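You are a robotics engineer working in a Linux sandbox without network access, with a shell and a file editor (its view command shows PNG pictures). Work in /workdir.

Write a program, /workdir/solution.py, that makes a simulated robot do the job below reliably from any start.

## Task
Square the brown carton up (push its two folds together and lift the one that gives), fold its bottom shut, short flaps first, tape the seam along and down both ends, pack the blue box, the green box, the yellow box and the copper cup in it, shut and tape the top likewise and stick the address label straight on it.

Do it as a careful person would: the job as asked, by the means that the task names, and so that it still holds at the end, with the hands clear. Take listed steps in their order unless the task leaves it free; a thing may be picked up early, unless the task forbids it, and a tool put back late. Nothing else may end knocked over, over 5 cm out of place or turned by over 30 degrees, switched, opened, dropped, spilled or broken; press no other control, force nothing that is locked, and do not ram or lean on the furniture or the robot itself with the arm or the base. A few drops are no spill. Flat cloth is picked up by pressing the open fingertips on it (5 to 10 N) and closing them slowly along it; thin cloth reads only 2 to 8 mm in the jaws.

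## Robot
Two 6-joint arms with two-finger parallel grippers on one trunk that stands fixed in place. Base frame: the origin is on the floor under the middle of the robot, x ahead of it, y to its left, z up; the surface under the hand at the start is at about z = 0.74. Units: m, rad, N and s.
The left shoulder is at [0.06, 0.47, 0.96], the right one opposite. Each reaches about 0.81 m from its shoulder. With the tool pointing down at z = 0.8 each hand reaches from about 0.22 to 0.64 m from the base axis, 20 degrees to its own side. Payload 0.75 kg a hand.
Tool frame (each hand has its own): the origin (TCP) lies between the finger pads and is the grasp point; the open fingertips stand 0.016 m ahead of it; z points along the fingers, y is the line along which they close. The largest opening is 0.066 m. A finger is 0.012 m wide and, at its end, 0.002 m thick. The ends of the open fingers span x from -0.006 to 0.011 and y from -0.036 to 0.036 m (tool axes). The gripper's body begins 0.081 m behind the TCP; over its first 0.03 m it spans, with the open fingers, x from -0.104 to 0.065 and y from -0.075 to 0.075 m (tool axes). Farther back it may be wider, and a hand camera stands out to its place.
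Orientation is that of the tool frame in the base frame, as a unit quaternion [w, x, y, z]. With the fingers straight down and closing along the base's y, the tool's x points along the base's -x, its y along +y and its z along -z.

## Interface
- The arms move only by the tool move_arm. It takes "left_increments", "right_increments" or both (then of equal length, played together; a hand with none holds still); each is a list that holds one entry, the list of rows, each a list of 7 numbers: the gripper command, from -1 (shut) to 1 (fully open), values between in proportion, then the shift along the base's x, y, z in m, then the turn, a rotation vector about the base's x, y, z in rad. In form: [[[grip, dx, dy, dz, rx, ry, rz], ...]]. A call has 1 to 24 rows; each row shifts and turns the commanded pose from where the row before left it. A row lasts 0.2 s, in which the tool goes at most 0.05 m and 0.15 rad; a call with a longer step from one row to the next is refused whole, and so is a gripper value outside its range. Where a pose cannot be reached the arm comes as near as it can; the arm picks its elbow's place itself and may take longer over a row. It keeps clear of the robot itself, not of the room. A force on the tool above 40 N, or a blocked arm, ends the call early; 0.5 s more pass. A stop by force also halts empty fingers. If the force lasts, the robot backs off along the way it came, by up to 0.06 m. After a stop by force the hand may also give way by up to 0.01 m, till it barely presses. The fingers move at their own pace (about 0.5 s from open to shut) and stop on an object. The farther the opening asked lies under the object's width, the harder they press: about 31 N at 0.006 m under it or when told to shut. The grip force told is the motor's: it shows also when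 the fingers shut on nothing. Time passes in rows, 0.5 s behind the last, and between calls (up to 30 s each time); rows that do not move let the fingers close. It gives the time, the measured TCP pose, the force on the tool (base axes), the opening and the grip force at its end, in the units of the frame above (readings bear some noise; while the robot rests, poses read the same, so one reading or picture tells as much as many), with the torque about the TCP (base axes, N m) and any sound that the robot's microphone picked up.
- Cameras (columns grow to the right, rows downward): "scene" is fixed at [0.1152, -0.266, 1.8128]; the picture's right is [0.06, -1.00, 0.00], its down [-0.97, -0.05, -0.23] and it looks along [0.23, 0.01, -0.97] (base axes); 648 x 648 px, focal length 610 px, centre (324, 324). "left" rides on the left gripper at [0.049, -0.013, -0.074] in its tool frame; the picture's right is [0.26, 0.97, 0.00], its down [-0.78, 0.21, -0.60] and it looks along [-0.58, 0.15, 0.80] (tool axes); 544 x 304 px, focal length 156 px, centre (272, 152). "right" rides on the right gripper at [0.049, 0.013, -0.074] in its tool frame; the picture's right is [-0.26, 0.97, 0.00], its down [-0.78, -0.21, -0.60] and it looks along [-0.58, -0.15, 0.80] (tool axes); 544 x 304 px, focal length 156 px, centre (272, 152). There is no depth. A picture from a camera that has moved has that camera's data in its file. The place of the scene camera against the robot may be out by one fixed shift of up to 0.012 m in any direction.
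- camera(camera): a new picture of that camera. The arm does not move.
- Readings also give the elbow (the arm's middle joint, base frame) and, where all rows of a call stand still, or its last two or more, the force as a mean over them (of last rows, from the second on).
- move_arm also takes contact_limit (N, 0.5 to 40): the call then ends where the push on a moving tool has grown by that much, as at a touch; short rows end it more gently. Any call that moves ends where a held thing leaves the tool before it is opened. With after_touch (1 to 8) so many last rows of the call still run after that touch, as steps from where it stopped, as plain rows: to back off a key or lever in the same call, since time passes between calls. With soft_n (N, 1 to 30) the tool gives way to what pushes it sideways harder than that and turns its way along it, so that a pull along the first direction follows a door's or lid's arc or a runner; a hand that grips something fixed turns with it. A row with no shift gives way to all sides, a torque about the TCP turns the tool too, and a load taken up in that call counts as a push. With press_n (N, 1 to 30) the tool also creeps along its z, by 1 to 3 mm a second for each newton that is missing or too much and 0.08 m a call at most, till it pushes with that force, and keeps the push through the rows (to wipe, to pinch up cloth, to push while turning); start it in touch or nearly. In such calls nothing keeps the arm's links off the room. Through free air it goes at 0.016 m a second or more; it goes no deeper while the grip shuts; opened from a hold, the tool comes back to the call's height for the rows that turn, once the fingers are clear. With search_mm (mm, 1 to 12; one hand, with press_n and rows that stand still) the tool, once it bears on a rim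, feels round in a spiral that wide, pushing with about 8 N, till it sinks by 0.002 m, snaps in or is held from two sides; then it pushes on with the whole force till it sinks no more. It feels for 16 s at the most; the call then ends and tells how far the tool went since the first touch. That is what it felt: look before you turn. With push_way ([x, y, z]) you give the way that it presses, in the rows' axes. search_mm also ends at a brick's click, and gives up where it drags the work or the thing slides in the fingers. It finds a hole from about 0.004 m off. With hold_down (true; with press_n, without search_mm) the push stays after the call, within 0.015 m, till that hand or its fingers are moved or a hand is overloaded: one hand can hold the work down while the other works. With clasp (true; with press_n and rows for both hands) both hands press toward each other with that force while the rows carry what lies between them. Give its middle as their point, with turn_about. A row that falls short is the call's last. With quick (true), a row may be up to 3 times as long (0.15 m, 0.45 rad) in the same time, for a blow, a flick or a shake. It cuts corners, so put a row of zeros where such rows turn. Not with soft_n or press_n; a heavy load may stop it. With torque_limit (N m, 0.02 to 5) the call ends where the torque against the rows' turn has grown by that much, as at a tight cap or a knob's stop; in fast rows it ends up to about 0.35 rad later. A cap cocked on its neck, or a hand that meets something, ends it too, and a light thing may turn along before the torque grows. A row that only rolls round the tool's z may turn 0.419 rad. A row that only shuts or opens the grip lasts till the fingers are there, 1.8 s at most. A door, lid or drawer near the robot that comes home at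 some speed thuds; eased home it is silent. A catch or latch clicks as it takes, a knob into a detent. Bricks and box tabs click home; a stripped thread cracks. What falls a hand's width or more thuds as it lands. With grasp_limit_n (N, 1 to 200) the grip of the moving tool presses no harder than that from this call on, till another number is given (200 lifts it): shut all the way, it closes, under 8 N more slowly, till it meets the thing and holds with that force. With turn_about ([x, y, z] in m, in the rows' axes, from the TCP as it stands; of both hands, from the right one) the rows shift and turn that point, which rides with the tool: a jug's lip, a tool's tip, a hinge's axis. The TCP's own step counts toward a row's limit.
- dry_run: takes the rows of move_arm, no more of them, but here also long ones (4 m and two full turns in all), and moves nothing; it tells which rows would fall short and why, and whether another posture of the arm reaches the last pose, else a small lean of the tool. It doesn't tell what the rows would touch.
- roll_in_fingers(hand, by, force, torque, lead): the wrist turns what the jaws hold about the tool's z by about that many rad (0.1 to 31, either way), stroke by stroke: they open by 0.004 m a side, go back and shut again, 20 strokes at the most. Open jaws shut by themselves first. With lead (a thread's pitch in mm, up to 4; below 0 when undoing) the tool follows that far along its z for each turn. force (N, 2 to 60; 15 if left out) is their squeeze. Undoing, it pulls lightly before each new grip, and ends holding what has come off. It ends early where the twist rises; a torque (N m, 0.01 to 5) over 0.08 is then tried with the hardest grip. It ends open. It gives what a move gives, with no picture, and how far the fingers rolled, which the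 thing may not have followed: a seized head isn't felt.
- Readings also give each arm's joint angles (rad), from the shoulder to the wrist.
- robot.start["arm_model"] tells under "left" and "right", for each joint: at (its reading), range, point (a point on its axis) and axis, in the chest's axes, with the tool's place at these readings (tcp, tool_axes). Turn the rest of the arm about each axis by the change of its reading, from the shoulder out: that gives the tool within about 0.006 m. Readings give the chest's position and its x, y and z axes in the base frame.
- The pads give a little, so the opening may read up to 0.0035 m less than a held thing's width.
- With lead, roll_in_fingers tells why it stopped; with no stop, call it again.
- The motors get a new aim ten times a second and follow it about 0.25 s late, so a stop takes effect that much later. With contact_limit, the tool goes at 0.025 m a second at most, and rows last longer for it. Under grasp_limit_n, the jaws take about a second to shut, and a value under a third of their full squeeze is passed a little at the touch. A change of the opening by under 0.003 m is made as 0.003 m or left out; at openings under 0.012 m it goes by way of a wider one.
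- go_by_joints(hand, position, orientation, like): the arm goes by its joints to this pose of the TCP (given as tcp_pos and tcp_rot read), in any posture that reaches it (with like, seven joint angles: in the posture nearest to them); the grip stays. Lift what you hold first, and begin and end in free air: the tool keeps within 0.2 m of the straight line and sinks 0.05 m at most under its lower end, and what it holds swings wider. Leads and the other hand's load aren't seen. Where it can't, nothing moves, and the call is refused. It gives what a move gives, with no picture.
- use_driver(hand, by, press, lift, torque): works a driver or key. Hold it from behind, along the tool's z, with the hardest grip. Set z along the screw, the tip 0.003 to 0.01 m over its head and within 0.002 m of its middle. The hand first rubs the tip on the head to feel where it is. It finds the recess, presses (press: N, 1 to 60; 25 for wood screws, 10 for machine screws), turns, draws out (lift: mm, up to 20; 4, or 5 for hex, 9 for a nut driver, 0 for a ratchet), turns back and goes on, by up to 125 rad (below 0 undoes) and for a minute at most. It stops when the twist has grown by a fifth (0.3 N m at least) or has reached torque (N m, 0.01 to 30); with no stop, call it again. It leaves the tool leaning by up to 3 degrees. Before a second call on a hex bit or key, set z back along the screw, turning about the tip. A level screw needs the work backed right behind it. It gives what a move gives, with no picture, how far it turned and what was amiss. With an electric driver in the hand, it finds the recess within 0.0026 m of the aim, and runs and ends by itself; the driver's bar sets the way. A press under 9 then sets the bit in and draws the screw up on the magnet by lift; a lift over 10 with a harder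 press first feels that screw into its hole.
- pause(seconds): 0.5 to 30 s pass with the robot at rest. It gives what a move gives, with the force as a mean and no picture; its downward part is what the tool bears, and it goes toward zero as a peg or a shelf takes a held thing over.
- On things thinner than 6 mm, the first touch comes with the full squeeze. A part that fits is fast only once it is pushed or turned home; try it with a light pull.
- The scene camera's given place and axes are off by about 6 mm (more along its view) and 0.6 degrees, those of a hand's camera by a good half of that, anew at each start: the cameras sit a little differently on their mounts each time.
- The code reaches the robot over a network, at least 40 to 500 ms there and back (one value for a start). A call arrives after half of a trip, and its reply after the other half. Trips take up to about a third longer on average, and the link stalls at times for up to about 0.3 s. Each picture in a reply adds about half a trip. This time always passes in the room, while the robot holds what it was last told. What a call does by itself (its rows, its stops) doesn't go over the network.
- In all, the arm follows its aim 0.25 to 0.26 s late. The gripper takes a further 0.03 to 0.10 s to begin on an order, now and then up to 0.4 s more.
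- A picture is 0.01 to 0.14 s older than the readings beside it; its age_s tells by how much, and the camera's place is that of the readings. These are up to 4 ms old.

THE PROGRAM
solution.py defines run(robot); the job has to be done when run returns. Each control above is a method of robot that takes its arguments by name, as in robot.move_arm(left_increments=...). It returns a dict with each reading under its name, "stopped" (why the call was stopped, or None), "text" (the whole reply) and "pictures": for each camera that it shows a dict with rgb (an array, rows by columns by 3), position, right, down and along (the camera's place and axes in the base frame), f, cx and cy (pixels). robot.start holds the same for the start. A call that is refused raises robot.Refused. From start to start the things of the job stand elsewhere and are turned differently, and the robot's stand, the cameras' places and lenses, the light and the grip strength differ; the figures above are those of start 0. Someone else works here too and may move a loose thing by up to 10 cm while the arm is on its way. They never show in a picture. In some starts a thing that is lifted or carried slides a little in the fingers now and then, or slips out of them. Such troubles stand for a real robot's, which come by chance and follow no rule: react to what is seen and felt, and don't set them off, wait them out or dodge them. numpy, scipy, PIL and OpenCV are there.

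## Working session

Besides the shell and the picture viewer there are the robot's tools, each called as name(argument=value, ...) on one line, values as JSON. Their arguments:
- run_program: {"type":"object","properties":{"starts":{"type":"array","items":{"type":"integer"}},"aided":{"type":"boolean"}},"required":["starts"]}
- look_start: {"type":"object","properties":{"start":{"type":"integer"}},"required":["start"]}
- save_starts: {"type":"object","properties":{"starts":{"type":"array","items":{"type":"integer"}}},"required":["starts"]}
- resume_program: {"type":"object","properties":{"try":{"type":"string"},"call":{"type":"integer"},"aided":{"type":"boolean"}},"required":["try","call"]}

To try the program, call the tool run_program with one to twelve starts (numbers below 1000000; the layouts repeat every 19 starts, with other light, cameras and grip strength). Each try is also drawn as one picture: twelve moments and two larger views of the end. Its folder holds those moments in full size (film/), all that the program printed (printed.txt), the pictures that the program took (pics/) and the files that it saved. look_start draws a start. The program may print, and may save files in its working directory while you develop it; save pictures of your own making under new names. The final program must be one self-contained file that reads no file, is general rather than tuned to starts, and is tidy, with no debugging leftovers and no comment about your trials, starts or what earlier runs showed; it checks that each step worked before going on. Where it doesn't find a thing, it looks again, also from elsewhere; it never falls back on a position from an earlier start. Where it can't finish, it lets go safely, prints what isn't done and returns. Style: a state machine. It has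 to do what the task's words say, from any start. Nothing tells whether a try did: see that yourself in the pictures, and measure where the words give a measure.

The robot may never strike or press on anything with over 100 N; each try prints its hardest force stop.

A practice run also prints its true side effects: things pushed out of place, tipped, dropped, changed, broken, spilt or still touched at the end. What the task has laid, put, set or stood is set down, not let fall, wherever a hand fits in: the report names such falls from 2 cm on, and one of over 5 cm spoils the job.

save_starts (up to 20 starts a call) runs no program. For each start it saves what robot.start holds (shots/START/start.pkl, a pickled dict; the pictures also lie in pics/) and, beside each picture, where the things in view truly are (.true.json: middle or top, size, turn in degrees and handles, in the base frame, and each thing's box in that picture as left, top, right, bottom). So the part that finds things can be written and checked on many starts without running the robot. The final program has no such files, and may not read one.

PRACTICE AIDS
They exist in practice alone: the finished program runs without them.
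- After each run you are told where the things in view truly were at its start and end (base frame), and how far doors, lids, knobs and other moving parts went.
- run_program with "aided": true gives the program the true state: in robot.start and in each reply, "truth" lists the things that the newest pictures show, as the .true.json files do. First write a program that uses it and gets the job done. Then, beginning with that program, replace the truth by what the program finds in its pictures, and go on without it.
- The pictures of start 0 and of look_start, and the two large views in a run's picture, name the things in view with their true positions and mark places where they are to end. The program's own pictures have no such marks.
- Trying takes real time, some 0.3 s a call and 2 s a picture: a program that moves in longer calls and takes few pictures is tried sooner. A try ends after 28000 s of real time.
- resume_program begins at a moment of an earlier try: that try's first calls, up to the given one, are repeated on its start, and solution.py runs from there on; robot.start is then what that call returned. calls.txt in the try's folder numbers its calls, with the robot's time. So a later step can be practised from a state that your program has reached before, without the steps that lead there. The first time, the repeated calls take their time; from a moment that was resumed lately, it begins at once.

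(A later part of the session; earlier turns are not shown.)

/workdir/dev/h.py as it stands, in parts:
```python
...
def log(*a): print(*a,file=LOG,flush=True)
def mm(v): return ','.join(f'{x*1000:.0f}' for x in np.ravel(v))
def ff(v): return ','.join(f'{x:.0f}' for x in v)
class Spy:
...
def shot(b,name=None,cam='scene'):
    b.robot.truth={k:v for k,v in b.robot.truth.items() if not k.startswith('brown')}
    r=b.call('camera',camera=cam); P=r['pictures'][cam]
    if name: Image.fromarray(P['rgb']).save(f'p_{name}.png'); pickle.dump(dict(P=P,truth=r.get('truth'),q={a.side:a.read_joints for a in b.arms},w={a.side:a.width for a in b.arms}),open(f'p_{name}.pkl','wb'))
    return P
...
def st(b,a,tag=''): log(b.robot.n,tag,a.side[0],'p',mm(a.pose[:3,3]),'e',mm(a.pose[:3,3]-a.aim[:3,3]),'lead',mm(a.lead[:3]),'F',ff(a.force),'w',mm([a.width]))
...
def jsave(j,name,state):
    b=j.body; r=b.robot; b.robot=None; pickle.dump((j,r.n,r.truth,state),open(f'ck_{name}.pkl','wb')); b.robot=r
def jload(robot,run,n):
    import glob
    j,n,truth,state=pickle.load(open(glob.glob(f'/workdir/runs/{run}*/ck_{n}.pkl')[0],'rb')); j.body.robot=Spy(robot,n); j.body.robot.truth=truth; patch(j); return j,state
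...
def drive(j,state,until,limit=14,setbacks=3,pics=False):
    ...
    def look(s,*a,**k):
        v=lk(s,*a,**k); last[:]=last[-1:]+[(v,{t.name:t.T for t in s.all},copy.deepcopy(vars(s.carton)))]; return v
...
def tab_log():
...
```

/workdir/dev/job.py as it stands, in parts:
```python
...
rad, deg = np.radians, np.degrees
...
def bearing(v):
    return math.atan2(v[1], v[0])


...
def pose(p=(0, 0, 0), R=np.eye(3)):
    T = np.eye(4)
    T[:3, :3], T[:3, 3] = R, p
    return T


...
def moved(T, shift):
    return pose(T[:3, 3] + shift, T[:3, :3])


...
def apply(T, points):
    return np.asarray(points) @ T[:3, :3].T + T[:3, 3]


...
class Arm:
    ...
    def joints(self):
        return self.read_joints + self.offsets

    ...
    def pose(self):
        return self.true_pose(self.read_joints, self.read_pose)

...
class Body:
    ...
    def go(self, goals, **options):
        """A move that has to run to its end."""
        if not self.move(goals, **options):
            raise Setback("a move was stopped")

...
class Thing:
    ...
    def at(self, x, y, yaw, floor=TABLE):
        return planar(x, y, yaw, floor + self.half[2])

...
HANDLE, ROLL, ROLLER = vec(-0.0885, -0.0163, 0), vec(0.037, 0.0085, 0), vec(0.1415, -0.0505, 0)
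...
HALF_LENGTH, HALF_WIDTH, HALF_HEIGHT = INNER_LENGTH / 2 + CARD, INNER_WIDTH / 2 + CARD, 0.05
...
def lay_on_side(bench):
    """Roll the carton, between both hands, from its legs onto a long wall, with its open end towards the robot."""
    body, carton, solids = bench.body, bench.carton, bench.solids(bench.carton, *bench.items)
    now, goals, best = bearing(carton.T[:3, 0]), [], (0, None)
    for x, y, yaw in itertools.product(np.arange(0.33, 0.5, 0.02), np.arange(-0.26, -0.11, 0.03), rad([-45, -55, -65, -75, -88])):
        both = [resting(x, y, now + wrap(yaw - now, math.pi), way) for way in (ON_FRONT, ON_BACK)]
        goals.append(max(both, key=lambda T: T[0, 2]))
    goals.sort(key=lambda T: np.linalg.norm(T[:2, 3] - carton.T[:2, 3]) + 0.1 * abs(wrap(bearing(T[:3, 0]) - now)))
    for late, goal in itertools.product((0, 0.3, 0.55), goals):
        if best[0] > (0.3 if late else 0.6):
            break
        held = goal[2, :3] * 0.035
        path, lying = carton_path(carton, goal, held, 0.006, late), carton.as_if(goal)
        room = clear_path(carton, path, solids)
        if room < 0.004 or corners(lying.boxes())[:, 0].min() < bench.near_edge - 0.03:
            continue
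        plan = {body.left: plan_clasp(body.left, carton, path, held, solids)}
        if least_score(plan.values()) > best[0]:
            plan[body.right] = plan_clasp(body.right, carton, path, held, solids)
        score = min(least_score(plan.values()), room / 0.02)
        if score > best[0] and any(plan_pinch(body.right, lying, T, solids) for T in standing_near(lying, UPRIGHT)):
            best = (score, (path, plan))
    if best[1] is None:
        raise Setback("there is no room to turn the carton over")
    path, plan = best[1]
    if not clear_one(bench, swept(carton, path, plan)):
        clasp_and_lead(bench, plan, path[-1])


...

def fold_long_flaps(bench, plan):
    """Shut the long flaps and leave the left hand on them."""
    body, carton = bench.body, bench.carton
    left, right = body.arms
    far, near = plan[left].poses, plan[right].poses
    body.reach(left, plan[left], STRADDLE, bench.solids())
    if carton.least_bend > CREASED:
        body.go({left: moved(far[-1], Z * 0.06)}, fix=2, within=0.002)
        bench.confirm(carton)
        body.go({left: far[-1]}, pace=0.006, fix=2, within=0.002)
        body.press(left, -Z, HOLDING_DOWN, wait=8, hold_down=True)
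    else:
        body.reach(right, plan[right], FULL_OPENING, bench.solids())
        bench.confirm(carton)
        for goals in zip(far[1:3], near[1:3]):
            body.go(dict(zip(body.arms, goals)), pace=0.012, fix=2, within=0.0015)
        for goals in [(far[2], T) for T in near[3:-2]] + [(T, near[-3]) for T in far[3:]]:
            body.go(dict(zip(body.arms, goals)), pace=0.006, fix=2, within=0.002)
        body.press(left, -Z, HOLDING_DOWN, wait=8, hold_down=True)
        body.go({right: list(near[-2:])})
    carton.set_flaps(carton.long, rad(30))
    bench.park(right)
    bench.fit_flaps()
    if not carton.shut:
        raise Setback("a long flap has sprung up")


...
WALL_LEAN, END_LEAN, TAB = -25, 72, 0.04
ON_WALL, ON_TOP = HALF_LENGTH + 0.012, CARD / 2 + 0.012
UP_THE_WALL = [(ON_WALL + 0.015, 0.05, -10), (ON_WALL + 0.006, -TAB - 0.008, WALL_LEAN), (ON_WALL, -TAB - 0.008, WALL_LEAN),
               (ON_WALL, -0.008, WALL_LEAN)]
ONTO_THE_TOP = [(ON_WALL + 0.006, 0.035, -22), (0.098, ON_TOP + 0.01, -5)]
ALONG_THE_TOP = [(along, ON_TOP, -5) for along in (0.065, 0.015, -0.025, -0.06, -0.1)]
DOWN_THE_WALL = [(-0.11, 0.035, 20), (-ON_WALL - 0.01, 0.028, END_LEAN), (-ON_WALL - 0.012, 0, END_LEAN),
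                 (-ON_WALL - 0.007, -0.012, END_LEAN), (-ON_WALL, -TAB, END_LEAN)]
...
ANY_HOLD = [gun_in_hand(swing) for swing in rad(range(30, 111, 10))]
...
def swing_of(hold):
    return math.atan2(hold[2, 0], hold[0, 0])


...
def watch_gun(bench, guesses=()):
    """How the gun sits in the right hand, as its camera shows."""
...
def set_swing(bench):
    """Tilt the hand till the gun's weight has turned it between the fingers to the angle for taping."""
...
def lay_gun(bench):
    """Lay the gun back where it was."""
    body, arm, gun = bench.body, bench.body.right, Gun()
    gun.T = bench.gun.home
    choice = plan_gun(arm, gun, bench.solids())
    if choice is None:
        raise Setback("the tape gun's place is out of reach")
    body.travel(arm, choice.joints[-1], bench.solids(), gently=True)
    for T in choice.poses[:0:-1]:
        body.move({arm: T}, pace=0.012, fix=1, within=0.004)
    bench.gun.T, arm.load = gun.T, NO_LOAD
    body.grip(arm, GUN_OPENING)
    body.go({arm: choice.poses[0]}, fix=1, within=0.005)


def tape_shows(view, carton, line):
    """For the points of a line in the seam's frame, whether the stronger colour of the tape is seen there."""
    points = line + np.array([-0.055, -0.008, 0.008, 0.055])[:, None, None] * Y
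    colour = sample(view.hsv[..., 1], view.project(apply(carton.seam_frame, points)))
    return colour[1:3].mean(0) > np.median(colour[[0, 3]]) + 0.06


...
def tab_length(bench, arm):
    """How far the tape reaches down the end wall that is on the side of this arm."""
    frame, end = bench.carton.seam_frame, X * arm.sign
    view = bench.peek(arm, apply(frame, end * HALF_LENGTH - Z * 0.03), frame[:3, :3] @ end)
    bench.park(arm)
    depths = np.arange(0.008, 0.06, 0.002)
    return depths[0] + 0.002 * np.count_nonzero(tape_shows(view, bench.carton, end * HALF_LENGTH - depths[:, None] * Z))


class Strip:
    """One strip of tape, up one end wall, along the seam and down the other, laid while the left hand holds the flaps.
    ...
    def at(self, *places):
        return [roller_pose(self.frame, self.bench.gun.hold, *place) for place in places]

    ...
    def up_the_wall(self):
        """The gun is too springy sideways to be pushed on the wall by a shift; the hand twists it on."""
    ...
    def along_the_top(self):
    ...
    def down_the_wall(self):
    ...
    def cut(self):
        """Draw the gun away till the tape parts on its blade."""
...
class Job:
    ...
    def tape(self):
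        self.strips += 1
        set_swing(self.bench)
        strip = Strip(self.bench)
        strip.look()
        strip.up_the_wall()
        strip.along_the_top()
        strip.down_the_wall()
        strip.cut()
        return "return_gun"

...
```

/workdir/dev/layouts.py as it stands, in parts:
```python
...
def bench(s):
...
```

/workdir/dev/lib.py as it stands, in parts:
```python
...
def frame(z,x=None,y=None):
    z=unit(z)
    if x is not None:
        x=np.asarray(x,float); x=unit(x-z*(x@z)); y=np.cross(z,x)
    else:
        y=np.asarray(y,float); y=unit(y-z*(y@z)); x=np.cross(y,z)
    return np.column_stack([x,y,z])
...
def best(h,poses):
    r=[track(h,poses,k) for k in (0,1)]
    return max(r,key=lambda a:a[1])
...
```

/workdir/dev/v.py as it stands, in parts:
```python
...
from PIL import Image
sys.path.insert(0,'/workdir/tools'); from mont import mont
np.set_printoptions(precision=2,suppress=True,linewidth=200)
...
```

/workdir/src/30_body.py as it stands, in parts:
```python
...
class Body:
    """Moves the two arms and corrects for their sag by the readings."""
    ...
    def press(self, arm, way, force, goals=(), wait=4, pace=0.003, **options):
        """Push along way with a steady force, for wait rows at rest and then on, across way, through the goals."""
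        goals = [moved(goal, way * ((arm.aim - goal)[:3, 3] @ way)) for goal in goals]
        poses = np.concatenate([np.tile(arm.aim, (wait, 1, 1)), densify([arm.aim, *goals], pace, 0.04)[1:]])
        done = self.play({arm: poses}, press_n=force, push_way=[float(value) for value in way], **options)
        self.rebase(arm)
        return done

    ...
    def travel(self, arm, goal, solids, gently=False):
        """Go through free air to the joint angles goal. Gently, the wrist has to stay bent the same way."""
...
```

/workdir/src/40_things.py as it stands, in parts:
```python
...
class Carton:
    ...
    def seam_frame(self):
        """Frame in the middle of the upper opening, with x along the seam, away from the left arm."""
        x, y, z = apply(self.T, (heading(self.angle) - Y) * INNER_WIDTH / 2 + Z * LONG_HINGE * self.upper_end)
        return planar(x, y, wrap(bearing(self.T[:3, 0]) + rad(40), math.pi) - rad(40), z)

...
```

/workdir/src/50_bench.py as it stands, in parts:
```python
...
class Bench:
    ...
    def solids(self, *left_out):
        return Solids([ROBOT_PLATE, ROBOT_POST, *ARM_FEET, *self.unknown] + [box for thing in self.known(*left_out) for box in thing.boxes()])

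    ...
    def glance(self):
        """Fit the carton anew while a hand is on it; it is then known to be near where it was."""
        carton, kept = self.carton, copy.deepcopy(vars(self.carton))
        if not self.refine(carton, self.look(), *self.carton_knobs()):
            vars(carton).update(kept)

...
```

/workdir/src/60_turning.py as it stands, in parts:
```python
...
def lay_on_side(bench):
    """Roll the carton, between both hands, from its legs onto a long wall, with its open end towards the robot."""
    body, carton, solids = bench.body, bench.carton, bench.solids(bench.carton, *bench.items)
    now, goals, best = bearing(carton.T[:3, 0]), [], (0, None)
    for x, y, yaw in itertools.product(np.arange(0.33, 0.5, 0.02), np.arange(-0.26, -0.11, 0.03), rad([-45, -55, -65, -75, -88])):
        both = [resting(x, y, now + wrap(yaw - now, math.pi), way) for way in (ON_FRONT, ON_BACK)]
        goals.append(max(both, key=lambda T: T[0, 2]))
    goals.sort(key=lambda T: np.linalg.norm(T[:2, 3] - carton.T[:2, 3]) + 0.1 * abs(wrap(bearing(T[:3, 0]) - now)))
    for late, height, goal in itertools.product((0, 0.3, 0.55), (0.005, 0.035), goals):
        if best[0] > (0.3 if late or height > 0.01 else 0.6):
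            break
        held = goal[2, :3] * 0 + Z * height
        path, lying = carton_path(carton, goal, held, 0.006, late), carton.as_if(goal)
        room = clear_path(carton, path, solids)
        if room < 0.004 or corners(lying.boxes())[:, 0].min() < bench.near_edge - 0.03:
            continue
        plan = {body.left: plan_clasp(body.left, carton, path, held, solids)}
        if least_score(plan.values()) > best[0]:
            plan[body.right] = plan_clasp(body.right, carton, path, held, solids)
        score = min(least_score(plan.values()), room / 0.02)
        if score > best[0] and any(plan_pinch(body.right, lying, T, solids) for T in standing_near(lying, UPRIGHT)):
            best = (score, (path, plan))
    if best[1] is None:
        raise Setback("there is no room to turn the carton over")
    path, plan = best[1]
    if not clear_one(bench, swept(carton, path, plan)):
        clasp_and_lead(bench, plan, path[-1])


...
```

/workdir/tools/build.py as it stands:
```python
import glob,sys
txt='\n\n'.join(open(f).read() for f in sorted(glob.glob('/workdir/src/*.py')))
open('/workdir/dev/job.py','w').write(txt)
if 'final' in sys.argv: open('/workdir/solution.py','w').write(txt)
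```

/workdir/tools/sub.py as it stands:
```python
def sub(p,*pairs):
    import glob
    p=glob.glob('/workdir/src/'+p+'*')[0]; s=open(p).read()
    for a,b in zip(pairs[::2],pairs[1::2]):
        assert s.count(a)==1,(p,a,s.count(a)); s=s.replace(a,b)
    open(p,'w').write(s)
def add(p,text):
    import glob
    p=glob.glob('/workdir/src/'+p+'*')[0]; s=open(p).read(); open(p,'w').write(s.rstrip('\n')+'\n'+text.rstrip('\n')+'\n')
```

```bash
cd /workdir && python3 - <<'E'
import sys; sys.path.insert(0,'/workdir/tools')
from sub import *
sub('60','''    for late, height, goal in itertools.product((0, 0.3, 0.55), (0.005, 0.035), goals):
        if best[0] > (0.3 if late or height > 0.01 else 0.6):
            break
        held = goal[2, :3] * 0 + Z * height
''','''    for late, goal in itertools.product((0, 0.3, 0.55), goals):
        if best[0] > (0.3 if late else 0.6):
            break
        held = goal[2, :3] * 0.035
''')
sub('65','''    body.travel(arm, choice.joints[-1], bench.solids(), gently=True)
    for T in choice.poses[:0:-1]:''','''    body.travel(arm, choice.joints[-1], bench.solids(), gently=True)
    if swing_of(watch_gun(bench, ANY_HOLD)) > rad(76):
        set_swing(bench)
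        body.travel(arm, choice.joints[-1], bench.solids(), gently=True)
    for T in choice.poses[:0:-1]:''',
'''    return depths[0] + 0.002 * np.count_nonzero(tape_shows(view, bench.carton, end * HALF_LENGTH - depths[:, None] * Z))''',
'''    shows = tape_shows(view, bench.carton, end * HALF_LENGTH - depths[:, None] * Z)
    return depths[0] + 0.002 * np.count_nonzero(np.cumsum(~shows) < 3)''')
E
python3 tools/build.py
cat >> dev/h.py <<'E'

def gun_state(j,tag=''):
    w=j.bench; a=j.body.right; w.glance(); h=J.watch_gun(w); G=np.linalg.inv(w.carton.seam_frame)@a.pose@h; d=G[:3,0]
    log(j.body.robot.n,tag,'roller',mm(apply(G,ROLLER)),'lean %.0f'%deg(math.atan2(d[0],-d[2])),'sw %.0f'%deg(swing_of(h)),'F',ff(w.carton.seam_frame[:3,:3].T@a.force),'C',mm(w.carton.T[:2,3]),'%.0f'%deg(bearing(w.carton.T[:3,0])))
E
cat > solution.py <<'E'
import sys; sys.path.insert(0,'/workdir/dev')
from h import *
def run(robot):
    j,s=jload(robot,'116_start19',1232); b=j.body; w=j.bench; a=b.right
    set_swing(w); st=Strip(w); st.look(); gun_state(j,'pre'); jsave(j,'a',st.frame)
    st.up_the_wall(); gun_state(j,'over')
    st.along_the_top(); gun_state(j,'top end'); jsave(j,'b',None)
    b.go({a: moved(a.aim, Z * 0.025)}, pace=0.008)
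    b.go({a: st.at(*DOWN_THE_WALL[:2])}, pace=0.006, spin=0.05, fix=1, within=0.003)
    st.look(); gun_state(j,'beside'); jsave(j,'c',None)
    for T in st.at(*DOWN_THE_WALL[2:4]):
        b.go({a: T}, pace=0.006, fix=2, within=0.002); gun_state(j,'down')
    for f in(2,3,4,5,6,8,8):
        b.press(a,st.frame[:3,0],f,wait=6,hold_down=True); gun_state(j,f'press {f}')
    shot(b,'e','right'); shot(b,'f')
E
```

```text
(no output)
```

resume_program(try="116_start19", call=1232, aided=true)

```text
start 19: the program ran to its end; ended at 2073 s after 94 calls; force stops 0; side effects: spares carton front top is still touched; spares tape gun is still touched; picture: runs/122_start19/film.png
truly, at the start (base frame, m): brown carton middle [0.371, -0.263, 0.742], turned -81.0 degrees; blue box middle [0.393, 0.156, 0.756], turned 113.0 degrees; brown carton inside top [0.327, -0.271, 0.818], turned -81.0 degrees; green box middle [0.287, -0.033, 0.754], turned 15.0 degrees; yellow box middle [0.393, -0.022, 0.752], turned 109.0 degrees; copper cup middle [0.239, 0.062, 0.761], turned 165.0 degrees; address label middle [0.525, 0.078, 0.815], turned -94.0 degrees; label feeder middle [0.551, 0.076, 0.777], turned -94.0 degrees; brown carton left wall middle [0.365, -0.229, 0.748], turned to 2.0 degrees (shut 90.0, open 0.0); brown carton left bottom flap middle [0.281, -0.243, 0.748], turned to 0.0 degrees (shut 90.0, open 0.0); brown carton front bottom flap middle [0.283, -0.278, 0.742], turned to 0.0 degrees (shut 90.0, open 0.0); brown carton back wall middle [0.395, -0.411, 0.751], turned to 178.0 degrees (shut 90.0, open 0.0); brown carton back bottom flap middle [0.308, -0.426, 0.751], turned to 0.0 degrees (shut 90.0, open 0.0); brown carton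 left top flap middle [0.449, -0.215, 0.748], turned to 0.0 degrees (shut 90.0, open 0.0); brown carton front top flap middle [0.458, -0.249, 0.742], turned to 0.0 degrees (shut 90.0, open 0.0); brown carton back top flap middle [0.483, -0.396, 0.751], turned to 0.0 degrees (shut 90.0, open 0.0)
truly, at the end (base frame, m): brown carton middle [0.431, -0.176, 0.792], turned -42.0 degrees; blue box middle [0.407, -0.247, 0.762], turned -146.0 degrees; brown carton inside top [0.38, -0.233, 0.748], turned -42.0 degrees; green box middle [0.36, -0.179, 0.761], turned 49.0 degrees; yellow box middle [0.454, -0.266, 0.759], turned 32.0 degrees; address label middle [0.525, 0.078, 0.815], turned -94.0 degrees; brown carton front top flap middle [0.405, -0.205, 0.843], turned to 90.3 degrees (shut 90.0, open 0.0); brown carton left top flap middle [0.327, -0.185, 0.839], turned to 90.0 degrees (shut 90.0, open 0.0); brown carton left wall middle [0.297, -0.16, 0.792], turned to 88.6 degrees (shut 90.0, open 0.0); brown carton back top flap middle [0.357, -0.265, 0.843], turned to 89.9 degrees (shut 90.0, open 0.0); red tape gun middle [0.206, -0.077, 0.899], turned -42.0 degrees; brown carton right top flap middle [0.435, -0.284, 0.839], turned to 90.0 degrees (shut 90.0, open 0.0); brown carton back wall middle [0.331, -0.293, 0.792], turned to 91.4 degrees (shut 90.0, open 0.0); brown carton right wall middle [0.464, -0.309, 0.792], turned to 88.6 degrees (shut 90.0, open 0.0); label feeder middle [0.551, 0.076, 0.777], turned -94.0 degrees; leaflet middle [0.681, -0.411, 0.873], turned -90.0 degrees
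truly, parts that move: brown carton left wall turns from 90 (shut) to 0 (open) degrees: 2 at the start, 2 to 135 on the way, 88.6 at the end; brown carton left bottom flap turns from 90 (shut) to 0 (open) degrees: 0 at the start, 0 to 150.5 on the way, 89.7 at the end; brown carton front bottom flap turns from 90 (shut) to 0 (open) degrees: 0 at the start, -0.6 to 90.4 on the way, 90 at the end; brown carton back wall turns from 90 (shut) to 0 (open) degrees: 178 at the start, 45 to 178 on the way, 91.4 at the end; brown carton back bottom flap turns from 90 (shut) to 0 (open) degrees: 0 at the start, -5.6 to 90.4 on the way, 90 at the end; brown carton left top flap turns from 90 (shut) to 0 (open) degrees: 0 at the start, 0 to 146.8 on the way, 90 at the end; brown carton front top flap turns from 90 (shut) to 0 (open) degrees: 0 at the start, -5.1 to 90.3 on the way, 90.3 at the end; brown carton back top flap turns from 90 (shut) to 0 (open) degrees: 0 at the start, -2.8 to 90.3 on the way, 89.9 at the end
```

```bash
cd /workdir; cut -c1-150 runs/122*/log.txt
```

```text
1246 pre roller 269,-220,102 lean -0 sw 47 F -1,0,-9 C 374,-228 -44
    1255 ['heard: rip']
    1257 ['heard: rip, rip']
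1262 over roller 144,14,32 lean -19 sw 51 F 14,8,0 C 374,-228 -44
    1267 ['heard: rip, rip, rip']
    1270 ['heard: rip, rip']
    1280 ['heard: rip, rip']
    1281 ['heard: rip, rip']
    1284 ['heard: rip, rip']
1286 top end roller -100,-1,11 lean -5 sw 47 F 4,7,12 C 371,-228 -43
1295 beside roller -134,5,33 lean 75 sw 49 F 10,-4,-4 C 372,-229 -43
1299 down roller -136,5,-2 lean 72 sw 50 F 10,-7,-2 C 372,-229 -43
1303 down roller -131,6,-14 lean 72 sw 50 F 0,0,-1 C 372,-229 -43
1306 press 2 roller -123,6,-22 lean 72 sw 51 F -8,3,-4 C 372,-229 -43
1309 press 3 roller -124,3,-34 lean 70 sw 51 F -12,4,-7 C 372,-229 -43
    1310 ['heard: snap, rip']
1312 press 4 roller -119,13,-40 lean 69 sw 53 F -16,6,-9 C 372,-229 -43
1315 press 5 roller -122,8,-43 lean 69 sw 51 F -16,6,-8 C 372,-229 -43
1318 press 6 roller -123,6,-44 lean 68 sw 51 F -14,5,-8 C 372,-229 -43
1321 press 8 roller -123,5,-45 lean 67 sw 50 F -18,6,-9 C 373,-229 -43
1324 press 8 roller -122,8,-46 lean 68 sw 51 F -18,7,-9 C 376,-231 -42
```

```bash
cd /workdir && cat > solution.py <<'E'
import sys; sys.path.insert(0,'/workdir/dev')
from h import *
def run(robot):
    j,fr=jload(robot,'122','a'); b=j.body; w=j.bench; a=b.right
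    J.UP_THE_WALL[3]=(ON_WALL,-0.004,WALL_LEAN); J.ONTO_THE_TOP[1]=(0.106,ON_TOP+0.008,-5); J.ALONG_THE_TOP[4]=(-0.107,ON_TOP,-5)
    J.DOWN_THE_WALL[2:4]=[(-ON_WALL-0.01,0.012,END_LEAN),(-ON_WALL-0.007,0.003,END_LEAN)]
    st=Strip(w); st.frame=fr
    c=Body.call
    def call(s,control,**k):
        r=c(s,control,**k)
        if control!='camera' and not(1272<s.robot.n<1283):
            G=np.linalg.inv(w.carton.seam_frame)@a.pose@w.gun.hold; log(' ',s.robot.n,control[0],k.get('press_n',''),mm(apply(G,ROLLER)))
        return r
    Body.call=call
    pr=Body.press
    def press(s,arm,way,force,goals=(),wait=4,**k):
        if arm is a and wait==8: pr(s,arm,way,force,(),wait,**k); wait=1
        return pr(s,arm,way,force,goals,wait,**k)
    Body.press=press
    try:
        st.up_the_wall(); st.along_the_top(); st.down_the_wall(); gun_state(j); st.cut()
    except Setback as e: log(e)
    Body.call=c; Body.press=pr; tab_log(); jsave(j,'d','return_gun'); drive(j,'return_gun',('label','fold_long'))
E
```

```text
(no output)
```

resume_program(try="122_start19", call=1246, aided=true)

```text
start 19: the program ran to its end; ended at 2147 s after 104 calls; force stops 0; side effects: none; picture: runs/123_start19/film.png
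truly, at the start (base frame, m): brown carton middle [0.371, -0.263, 0.742], turned -81.0 degrees; blue box middle [0.393, 0.156, 0.756], turned 113.0 degrees; brown carton inside top [0.327, -0.271, 0.818], turned -81.0 degrees; green box middle [0.287, -0.033, 0.754], turned 15.0 degrees; yellow box middle [0.393, -0.022, 0.752], turned 109.0 degrees; copper cup middle [0.239, 0.062, 0.761], turned 165.0 degrees; address label middle [0.525, 0.078, 0.815], turned -94.0 degrees; label feeder middle [0.551, 0.076, 0.777], turned -94.0 degrees; brown carton left wall middle [0.365, -0.229, 0.748], turned to 2.0 degrees (shut 90.0, open 0.0); brown carton left bottom flap middle [0.281, -0.243, 0.748], turned to 0.0 degrees (shut 90.0, open 0.0); brown carton front bottom flap middle [0.283, -0.278, 0.742], turned to 0.0 degrees (shut 90.0, open 0.0); brown carton back wall middle [0.395, -0.411, 0.751], turned to 178.0 degrees (shut 90.0, open 0.0); brown carton back bottom flap middle [0.308, -0.426, 0.751], turned to 0.0 degrees (shut 90.0, open 0.0); brown carton left top flap middle [0.449, -0.215, 0.748], turned to 0.0 degrees (shut 90.0, open 0.0); brown carton front top flap middle [0.458, -0.249, 0.742], turned to 0.0 degrees (shut 90.0, open 0.0); brown carton back top flap middle [0.483, -0.396, 0.751], turned to 0.0 degrees (shut 90.0, open 0.0)
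truly, at the end (base frame, m): brown carton middle [0.435, -0.178, 0.792], turned -41.0 degrees; address label middle [0.525, 0.078, 0.815], turned -94.0 degrees; red tape gun middle [0.403, -0.601, 0.769], turned 5.0 degrees; brown carton back top flap middle [0.362, -0.267, 0.843], turned to 90.0 degrees (shut 90.0, open 0.0); brown carton back wall middle [0.336, -0.296, 0.792], turned to 91.4 degrees (shut 90.0, open 0.0)
truly, parts that move: brown carton left wall turns from 90 (shut) to 0 (open) degrees: 2 at the start, 2 to 88.6 on the way, 88.6 at the end; brown carton left bottom flap turns from 90 (shut) to 0 (open) degrees: 0 at the start, 0 to 0 on the way, 0 at the end; brown carton front bottom flap turns from 90 (shut) to 0 (open) degrees: 0 at the start, 0 to 0 on the way, 0 at the end; brown carton back wall turns from 90 (shut) to 0 (open) degrees: 178 at the start, 91.4 to 178 on the way, 91.4 at the end; brown carton back bottom flap turns from 90 (shut) to 0 (open) degrees: 0 at the start, 0 to 0 on the way, 0 at the end; brown carton left top flap turns from 90 (shut) to 0 (open) degrees: 0 at the start, 0 to 90.2 on the way, 90 at the end; brown carton front top flap turns from 90 (shut) to 0 (open) degrees: 0 at the start, 0 to 90.3 on the way, 90.3 at the end; brown carton back top flap turns from 90 (shut) to 0 (open) degrees: 0 at the start, 0 to 90.3 on the way, 90 at the end
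```

```bash
cd /workdir; cut -c1-150 runs/123*/log.txt | tr -s ' ' | tr '\n' ';'
```

```text
 1247 m 146,-8,54; 1250 m 137,-6,-44; 1251 m 127,-5,-52; 1252 m 131,1,-48; 1253 m 108,-0,-29; 1254 p 108,-0,-29; 1255 ['heard: rip']; 1255 m 105,-1,-26; 1256 p 104,-1,-26; 1257 ['heard: rip']; 1257 m 102,-2,16; 1258 p 103,-1,16; 1259 m 129,-1,21; 1260 m 137,4,40; 1263 m 114,4,32; 1264 m 106,-0,22; 1265 ['heard: rip']; 1265 m 10 102,8,8; 1266 ['heard: rip, rip']; 1266 m 10 66,6,7; 1269 m 10 51,1,11; 1270 ['heard: rip, rip']; 1270 m 10 16,-0,11; 1271 m 15,-0,11; 1272 m 15,-0,11; 1281 ['heard: rip, rip']; 1282 ['heard: rip, rip']; 1285 m 10 -62,-3,11; 1286 ['heard: rip, rip']; 1286 m 10 -107,0,11; 1287 m -107,-13,23; 1288 m -111,-11,16; 1289 m -116,-10,5; 1290 m -136,-8,16; 1291 m -137,-1,26; 1294 m -139,1,17; 1295 m -135,2,12; 1296 m -133,2,5; 1297 ['heard: rip']; 1297 m 8 -116,1,-12; 1298 ['heard: rip, snap, rip']; 1298 m 8 -111,5,-29;1300 roller -132,23,-48 lean 65 sw 54 F -11,2,-1 C 373,-229 -43; 1301 ['heard: rip']; 1301 m -134,-6,-13; 1302 ['heard: snap']; 1302 m -147,-10,40; 1303 m -148,-10,41; 1304 m -77,-11,63;1304 return_gun;1326 check_tape; 1330 seen C(381,-234) y-41 r180 a89/89 s90,90,90,90 l90,90,90,90 [kb90 kt90 fb90 ft90 lb90 lt90 rb90 rt90] err cart(-3,2;-0); tape 0 scene ###########################; tape 0 left ##########################; tape 1 right ##########################;1350 END label cart(-3,2;-0) labe(-2,3;0) tape(-3,2;-0) leaf(3,-4;-3);
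```

```bash
cd /workdir && wc -l src/*.py && cat src/65_taping.py
```

```text
    13 src/00_head.py
   126 src/10_geometry.py
   225 src/20_arm.py
   166 src/30_body.py
   242 src/40_things.py
   210 src/45_seeing.py
   216 src/50_bench.py
   226 src/55_items.py
   113 src/58_squaring.py
   195 src/60_turning.py
    87 src/62_flaps.py
   255 src/65_taping.py
    80 src/70_packing.py
   112 src/80_label.py
   204 src/90_job.py
  2470 total
# ---------------------------------------------------------------- taping

GUN_GRIP = pose((-0.092, HANDLE[1], 0), axes(-Z, x=X))
GUN_NOSE = vec(0.1535, 0, -0.029)
GUN_OPENING, BRACE_OPENING = 0.05, 0.03
# The gun swings nose down between the fingers, by this much when it is right for taping.
GUN_SWING = rad(46)
GUN_BALLS = np.array([(x, HANDLE[1], 0, 0.016) for x in (-0.14, -0.11, -0.08, -0.05)]
                     + [(*ROLL + heading(angle) * 0.026, 0.034) for angle in rad(range(0, 360, 45))]
                     + [(0.11, -0.03, 0, 0.03)] + [(*ROLLER + Z * z, 0.015) for z in (-0.015, 0.015)])
# Places of the roller: along the seam, over it, and how far the gun leans the way it goes.
WALL_LEAN, END_LEAN, TAB = -25, 72, 0.04
ON_WALL, ON_TOP = HALF_LENGTH + 0.012, CARD / 2 + 0.012
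UP_THE_WALL = [(ON_WALL + 0.015, 0.05, -10), (ON_WALL + 0.006, -TAB - 0.008, WALL_LEAN), (ON_WALL, -TAB - 0.008, WALL_LEAN),
               (ON_WALL, -0.008, WALL_LEAN)]
ONTO_THE_TOP = [(ON_WALL + 0.006, 0.035, -22), (0.098, ON_TOP + 0.01, -5)]
ALONG_THE_TOP = [(along, ON_TOP, -5) for along in (0.065, 0.015, -0.025, -0.06, -0.1)]
DOWN_THE_WALL = [(-0.11, 0.035, 20), (-ON_WALL - 0.01, 0.028, END_LEAN), (-ON_WALL - 0.012, 0, END_LEAN),
                 (-ON_WALL - 0.007, -0.012, END_LEAN), (-ON_WALL, -TAB, END_LEAN)]
CUT_OFF = [(-ON_WALL - 0.025, -0.035, 45), (-ON_WALL - 0.045, 0.055, 20), (-0.1, 0.08, 0)]


def gun_in_hand(swing):
    return pose(X * 0.01, turn(-Y * swing)) @ np.linalg.inv(GUN_GRIP)


ANY_HOLD = [gun_in_hand(swing) for swing in rad(range(30, 111, 10))]


def gun_balls(hold):
    return np.column_stack([apply(hold, GUN_BALLS[:, :3]), GUN_BALLS[:, 3]])


def roller_pose(frame, hold, along, height, lean):
    """The tool pose that has the roller at a place in the seam's frame."""
    R = turn(-Y * rad(lean)) @ axes(-Y, x=-Z)
    return frame @ pose(vec(along, 0, height) - R @ ROLLER, R) @ np.linalg.inv(hold)


def plan_gun(arm, gun, solids):
    """How the hand takes the gun by its handle and raises it, its nose on the table till it hangs."""
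    paths, costs = [], []
    for skew, share, lean in itertools.product(rad([0, 5, -5, 10, -10, 15, -15]), (0, 0.2, 0.4, 0.7), rad([0, 8, 16])):
        T, path = swung(gun.T, apply(gun.T, GUN_GRIP[:3, 3]), Z * skew), []
        for rise in rad([0, 5, 15, 30, 44]):
            tool = swung(T @ GUN_GRIP, apply(T, GUN_NOSE), T[:3, 1] * rise)
            path.append(swung(tool, tool[:3, 3], T[:3, 1] * (max(lean - rise / 2, 0) - rise * (1 + share))))
        paths.append([moved(path[0], Z * 0.07), *path, moved(path[-1], Z * 0.13 - T[:3, 0] * 0.02)])
        costs.append(2 * abs(skew) + 0.3 * share + 0.5 * lean)
    return arm.choose(paths, np.array(costs), solids, GUN_OPENING, ways=(False,))


def plan_taping(body, carton, solids, lenient=False):
    """The way of the gun, and how the left hand braces the carton from the side while the gun passes."""
    frame, hold, paths, costs = carton.seam_frame, gun_in_hand(GUN_SWING), [], []
    path = [roller_pose(frame, hold, *place) for place in UP_THE_WALL + ONTO_THE_TOP + ALONG_THE_TOP + DOWN_THE_WALL + CUT_OFF]
    taping = body.right.choose([path], 0, solids, 2 * HANDLE_HALF[1], ways=(False,), load=gun_balls(hold))
    if taping is None and not lenient:
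        return {body.right: None}
    passing = Solids(box for q in body.right.inverse(np.array(path[8:]), False)[0] for box in body.right.boxes(q, gun_balls(hold)))
    for along, skew, tilt in itertools.product((-0.06, -0.035, -0.01), rad([-45, -55, -65]), rad([55, 68])):
        down = frame @ tips_at(vec(along, 0.06, 0.006), leaning(heading(skew), tilt))
        paths.append([moved(down, Z * 0.04), down])
        costs.append(0.2 * (tilt - rad(55)) + 2 * abs(along + 0.035))
    return {body.right: taping, body.left: body.left.choose(paths, np.array(costs), solids + passing.boxes, BRACE_OPENING)}


def swing_of(hold):
    return math.atan2(hold[2, 0], hold[0, 0])


def holds_gun(arm):
    return abs(arm.width - 2 * HANDLE_HALF[1]) < 0.005


def watch_gun(bench, guesses=()):
    """How the gun sits in the right hand, as its camera shows."""
    arm, gun, fits = bench.body.right, Gun(), []
    if not holds_gun(arm):
        raise Setback("the tape gun is not between the fingers")
    view = bench.look(arm)
    for guess in list(guesses) or [bench.gun.hold]:
        gun.T = arm.pose @ guess
        adjust([view], [gun], [pose_knob(gun, "T", arm.pose, (0.008, 0.002, 0.008, 0.05, 0.15, 0.05))], reaches=(16, 8, 4, 3))
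        fits.append((view.agreement(gun, [])[0], np.linalg.inv(arm.pose) @ gun.T))
    share, hold = max(fits, key=lambda fit: fit[0])
    if share < 0.4:
        raise Setback("the tape gun is not seen in the hand")
    bench.gun.hold, arm.load = hold, gun_balls(hold)
    return hold


def take_gun(bench):
    body, arm, gun = bench.body, bench.body.right, bench.gun
    for looked in (False, True):
        choice = plan_gun(arm, gun, bench.solids(gun))
        if choice is None:
            raise Setback("the tape gun is out of reach")
        body.reach(arm, choice, GUN_OPENING, bench.solids())
        if not looked and not bench.locate(gun, bench.look(arm)):
            raise Setback("the tape gun is not where it was")
    body.go({arm: moved(choice.poses[1], Z * 0.035)}, fix=2, within=0.002)
    body.go({arm: choice.poses[1]}, pace=0.012, fix=2, within=0.002)
    body.grip(arm, 0)
    if not holds_gun(arm):
        raise Setback("the tape gun is not between the fingers")
    gun.home, gun.T, arm.load = gun.T if gun.home is None else gun.home, None, gun_balls(gun_in_hand(rad(75)))
    body.go({arm: list(choice.poses[2:])}, pace=0.015)
    watch_gun(bench, ANY_HOLD)


def set_swing(bench):
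    """Tilt the hand till the gun's weight has turned it between the fingers to the angle for taping."""
    body, arm = bench.body, bench.body.right

    def tilted(tilt):
        R = leaning(heading(rad(-22)), tilt)
        return pose(vec(0.29, -0.56, 1.33) + R[:, 2] * HAND_LENGTH, R)

    body.travel(arm, arm.inverse(tilted(rad(20)), False)[0], bench.solids(), gently=True)
    hold, held_by_friction = watch_gun(bench, ANY_HOLD), rad(20)
    for _ in range(6):
        side = np.sign(swing_of(hold) - GUN_SWING)
        if abs(swing_of(hold) - GUN_SWING) < rad(4):
            break
        body.go({arm: tilted(min(SQUARE - GUN_SWING + side * held_by_friction, rad(86)))}, spin=0.05, fix=1, within=0.01)
        hold = watch_gun(bench, [swung(hold, X * 0.01, Y * side * slip) for slip in rad(range(0, 51, 10))])
        held_by_friction += np.clip(side * (swing_of(hold) - GUN_SWING), 0, rad(10))
    body.go({arm: tilted(SQUARE - swing_of(hold))}, spin=0.05)


def lay_gun(bench):
    """Lay the gun back where it was."""
    body, arm, gun = bench.body, bench.body.right, Gun()
    gun.T = bench.gun.home
    choice = plan_gun(arm, gun, bench.solids())
    if choice is None:
        raise Setback("the tape gun's place is out of reach")
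    body.travel(arm, choice.joints[-1], bench.solids(), gently=True)
    if swing_of(watch_gun(bench, ANY_HOLD)) > rad(76):
        set_swing(bench)
        body.travel(arm, choice.joints[-1], bench.solids(), gently=True)
    for T in choice.poses[:0:-1]:
        body.move({arm: T}, pace=0.012, fix=1, within=0.004)
    bench.gun.T, arm.load = gun.T, NO_LOAD
    body.grip(arm, GUN_OPENING)
    body.go({arm: choice.poses[0]}, fix=1, within=0.005)


def tape_shows(view, carton, line):
    """For the points of a line in the seam's frame, whether the stronger colour of the tape is seen there."""
    points = line + np.array([-0.055, -0.008, 0.008, 0.055])[:, None, None] * Y
    colour = sample(view.hsv[..., 1], view.project(apply(carton.seam_frame, points)))
    return colour[1:3].mean(0) > np.median(colour[[0, 3]]) + 0.06


def seam_is_taped(view, carton):
    return carton.shut and tape_shows(view, carton, np.linspace((-0.104, 0, 0), (0.104, 0, 0), 27)).mean() > 0.9


def tab_length(bench, arm):
    """How far the tape reaches down the end wall that is on the side of this arm."""
    frame, end = bench.carton.seam_frame, X * arm.sign
    view = bench.peek(arm, apply(frame, end * HALF_LENGTH - Z * 0.03), frame[:3, :3] @ end)
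    bench.park(arm)
    depths = np.arange(0.008, 0.06, 0.002)
    shows = tape_shows(view, bench.carton, end * HALF_LENGTH - depths[:, None] * Z)
    return depths[0] + 0.002 * np.count_nonzero(np.cumsum(~shows) < 3)


class Strip:
    """One strip of tape, up one end wall, along the seam and down the other, laid while the left hand holds the flaps.
    The tape sticks where the roller presses, which is heard as a rip; between two such places it may span 5 cm."""

    def __init__(self, bench):
        self.bench, self.body, self.arm = bench, bench.body, bench.body.right
        self.frame = self.roller = None

    def look(self):
        """Find the carton, and the gun in the hand, anew: both give way under the roller's push."""
        self.bench.glance()
        self.frame = self.bench.carton.seam_frame
        self.roller = apply(np.linalg.inv(self.frame) @ self.arm.pose @ watch_gun(self.bench), ROLLER)

    def at(self, *places):
        return [roller_pose(self.frame, self.bench.gun.hold, *place) for place in places]

    def rips(self):
        heard, self.body.heard = self.body.heard, []
        if "snap" in heard:
            raise Setback("the tape has parted")
        return heard.count("rip")

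    def roll(self, way, force, places, last=False):
        for i, T in enumerate(self.at(*places)):
            if not self.body.press(self.arm, way, force, [T], wait=2 if i else 8, hold_down=True):
                raise Setback("the tape gun met something")
        if not (self.body.heard[:1] == ["rip"] if last else self.rips()):
            raise Setback("the tape does not run")

    def up_the_wall(self):
        """The gun is too springy sideways to be pushed on the wall by a shift; the hand twists it on."""
        body, arm = self.body, self.arm
        body.travel(arm, arm.inverse(self.at(UP_THE_WALL[0])[0], False)[0], self.bench.solids(), gently=True)
        self.look()
        body.go({arm: self.at(UP_THE_WALL[1])}, pace=0.01, fix=2, within=0.002)
        body.heard, twist = [], rad(9)
        for T in self.at(*UP_THE_WALL[2:]):
            while True:
                body.go({arm: swung(T, T[:3, 3], self.frame[:3, 1] * twist)}, pace=0.004, spin=0.03)
                body.call("pause", seconds=0.5)
                twist += rad(1.5)
                if self.rips():
                    break
                if twist > rad(20):
                    raise Setback("the tape does not take")
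        body.go({arm: self.at(ONTO_THE_TOP[0])}, pace=0.004, spin=0.04, fix=1, within=0.004)

    def along_the_top(self):
        body, arm, left = self.body, self.arm, self.body.left
        self.look()
        body.go({arm: self.at(ONTO_THE_TOP[1])}, pace=0.005, spin=0.05, fix=2, within=0.002)
        self.roll(-Z, 10, ALONG_THE_TOP[:1])
        self.look()
        self.roll(-Z, 10, ALONG_THE_TOP[1:2])
        brace = plan_taping(body, self.bench.carton, self.bench.solids(self.bench.carton), lenient=True)[left]
        if brace is None:
            raise Setback("the left hand cannot brace the carton")
        body.go({left: moved(left.aim, Z * 0.05)}, pace=0.01)
        left.opening = BRACE_OPENING
        body.go({left: brace.poses[0]}, fix=1, within=0.003)
        body.go({left: brace.poses[1]}, pace=0.01, fix=2, within=0.002)
        body.press(left, -Z, HOLDING_DOWN, wait=10, hold_down=True)
        for places in ALONG_THE_TOP[2:4], ALONG_THE_TOP[4:]:
            self.look()
            self.roll(-Z, 10, places)

    def down_the_wall(self):
        body, arm = self.body, self.arm
        body.go({arm: moved(arm.aim, Z * 0.025)}, pace=0.008)
        body.go({arm: self.at(*DOWN_THE_WALL[:2])}, pace=0.006, spin=0.05, fix=1, within=0.003)
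        self.look()
        for T in self.at(*DOWN_THE_WALL[2:4]):
            body.go({arm: T}, pace=0.006, fix=2, within=0.002)
        self.rips()
        self.roll(self.frame[:3, 0], 8, DOWN_THE_WALL[4:], last=True)

    def cut(self):
        """Draw the gun away till the tape parts on its blade."""
        body, arm = self.body, self.arm
        body.go({arm: self.at(*CUT_OFF[:2])}, pace=0.006, spin=0.05)
        body.go({body.left: moved(body.left.aim, Z * 0.05)}, pace=0.01)
        body.go({arm: self.at(CUT_OFF[2])}, spin=0.06)
        if "snap" not in body.heard:
            raise Setback("the tape is not cut")
```

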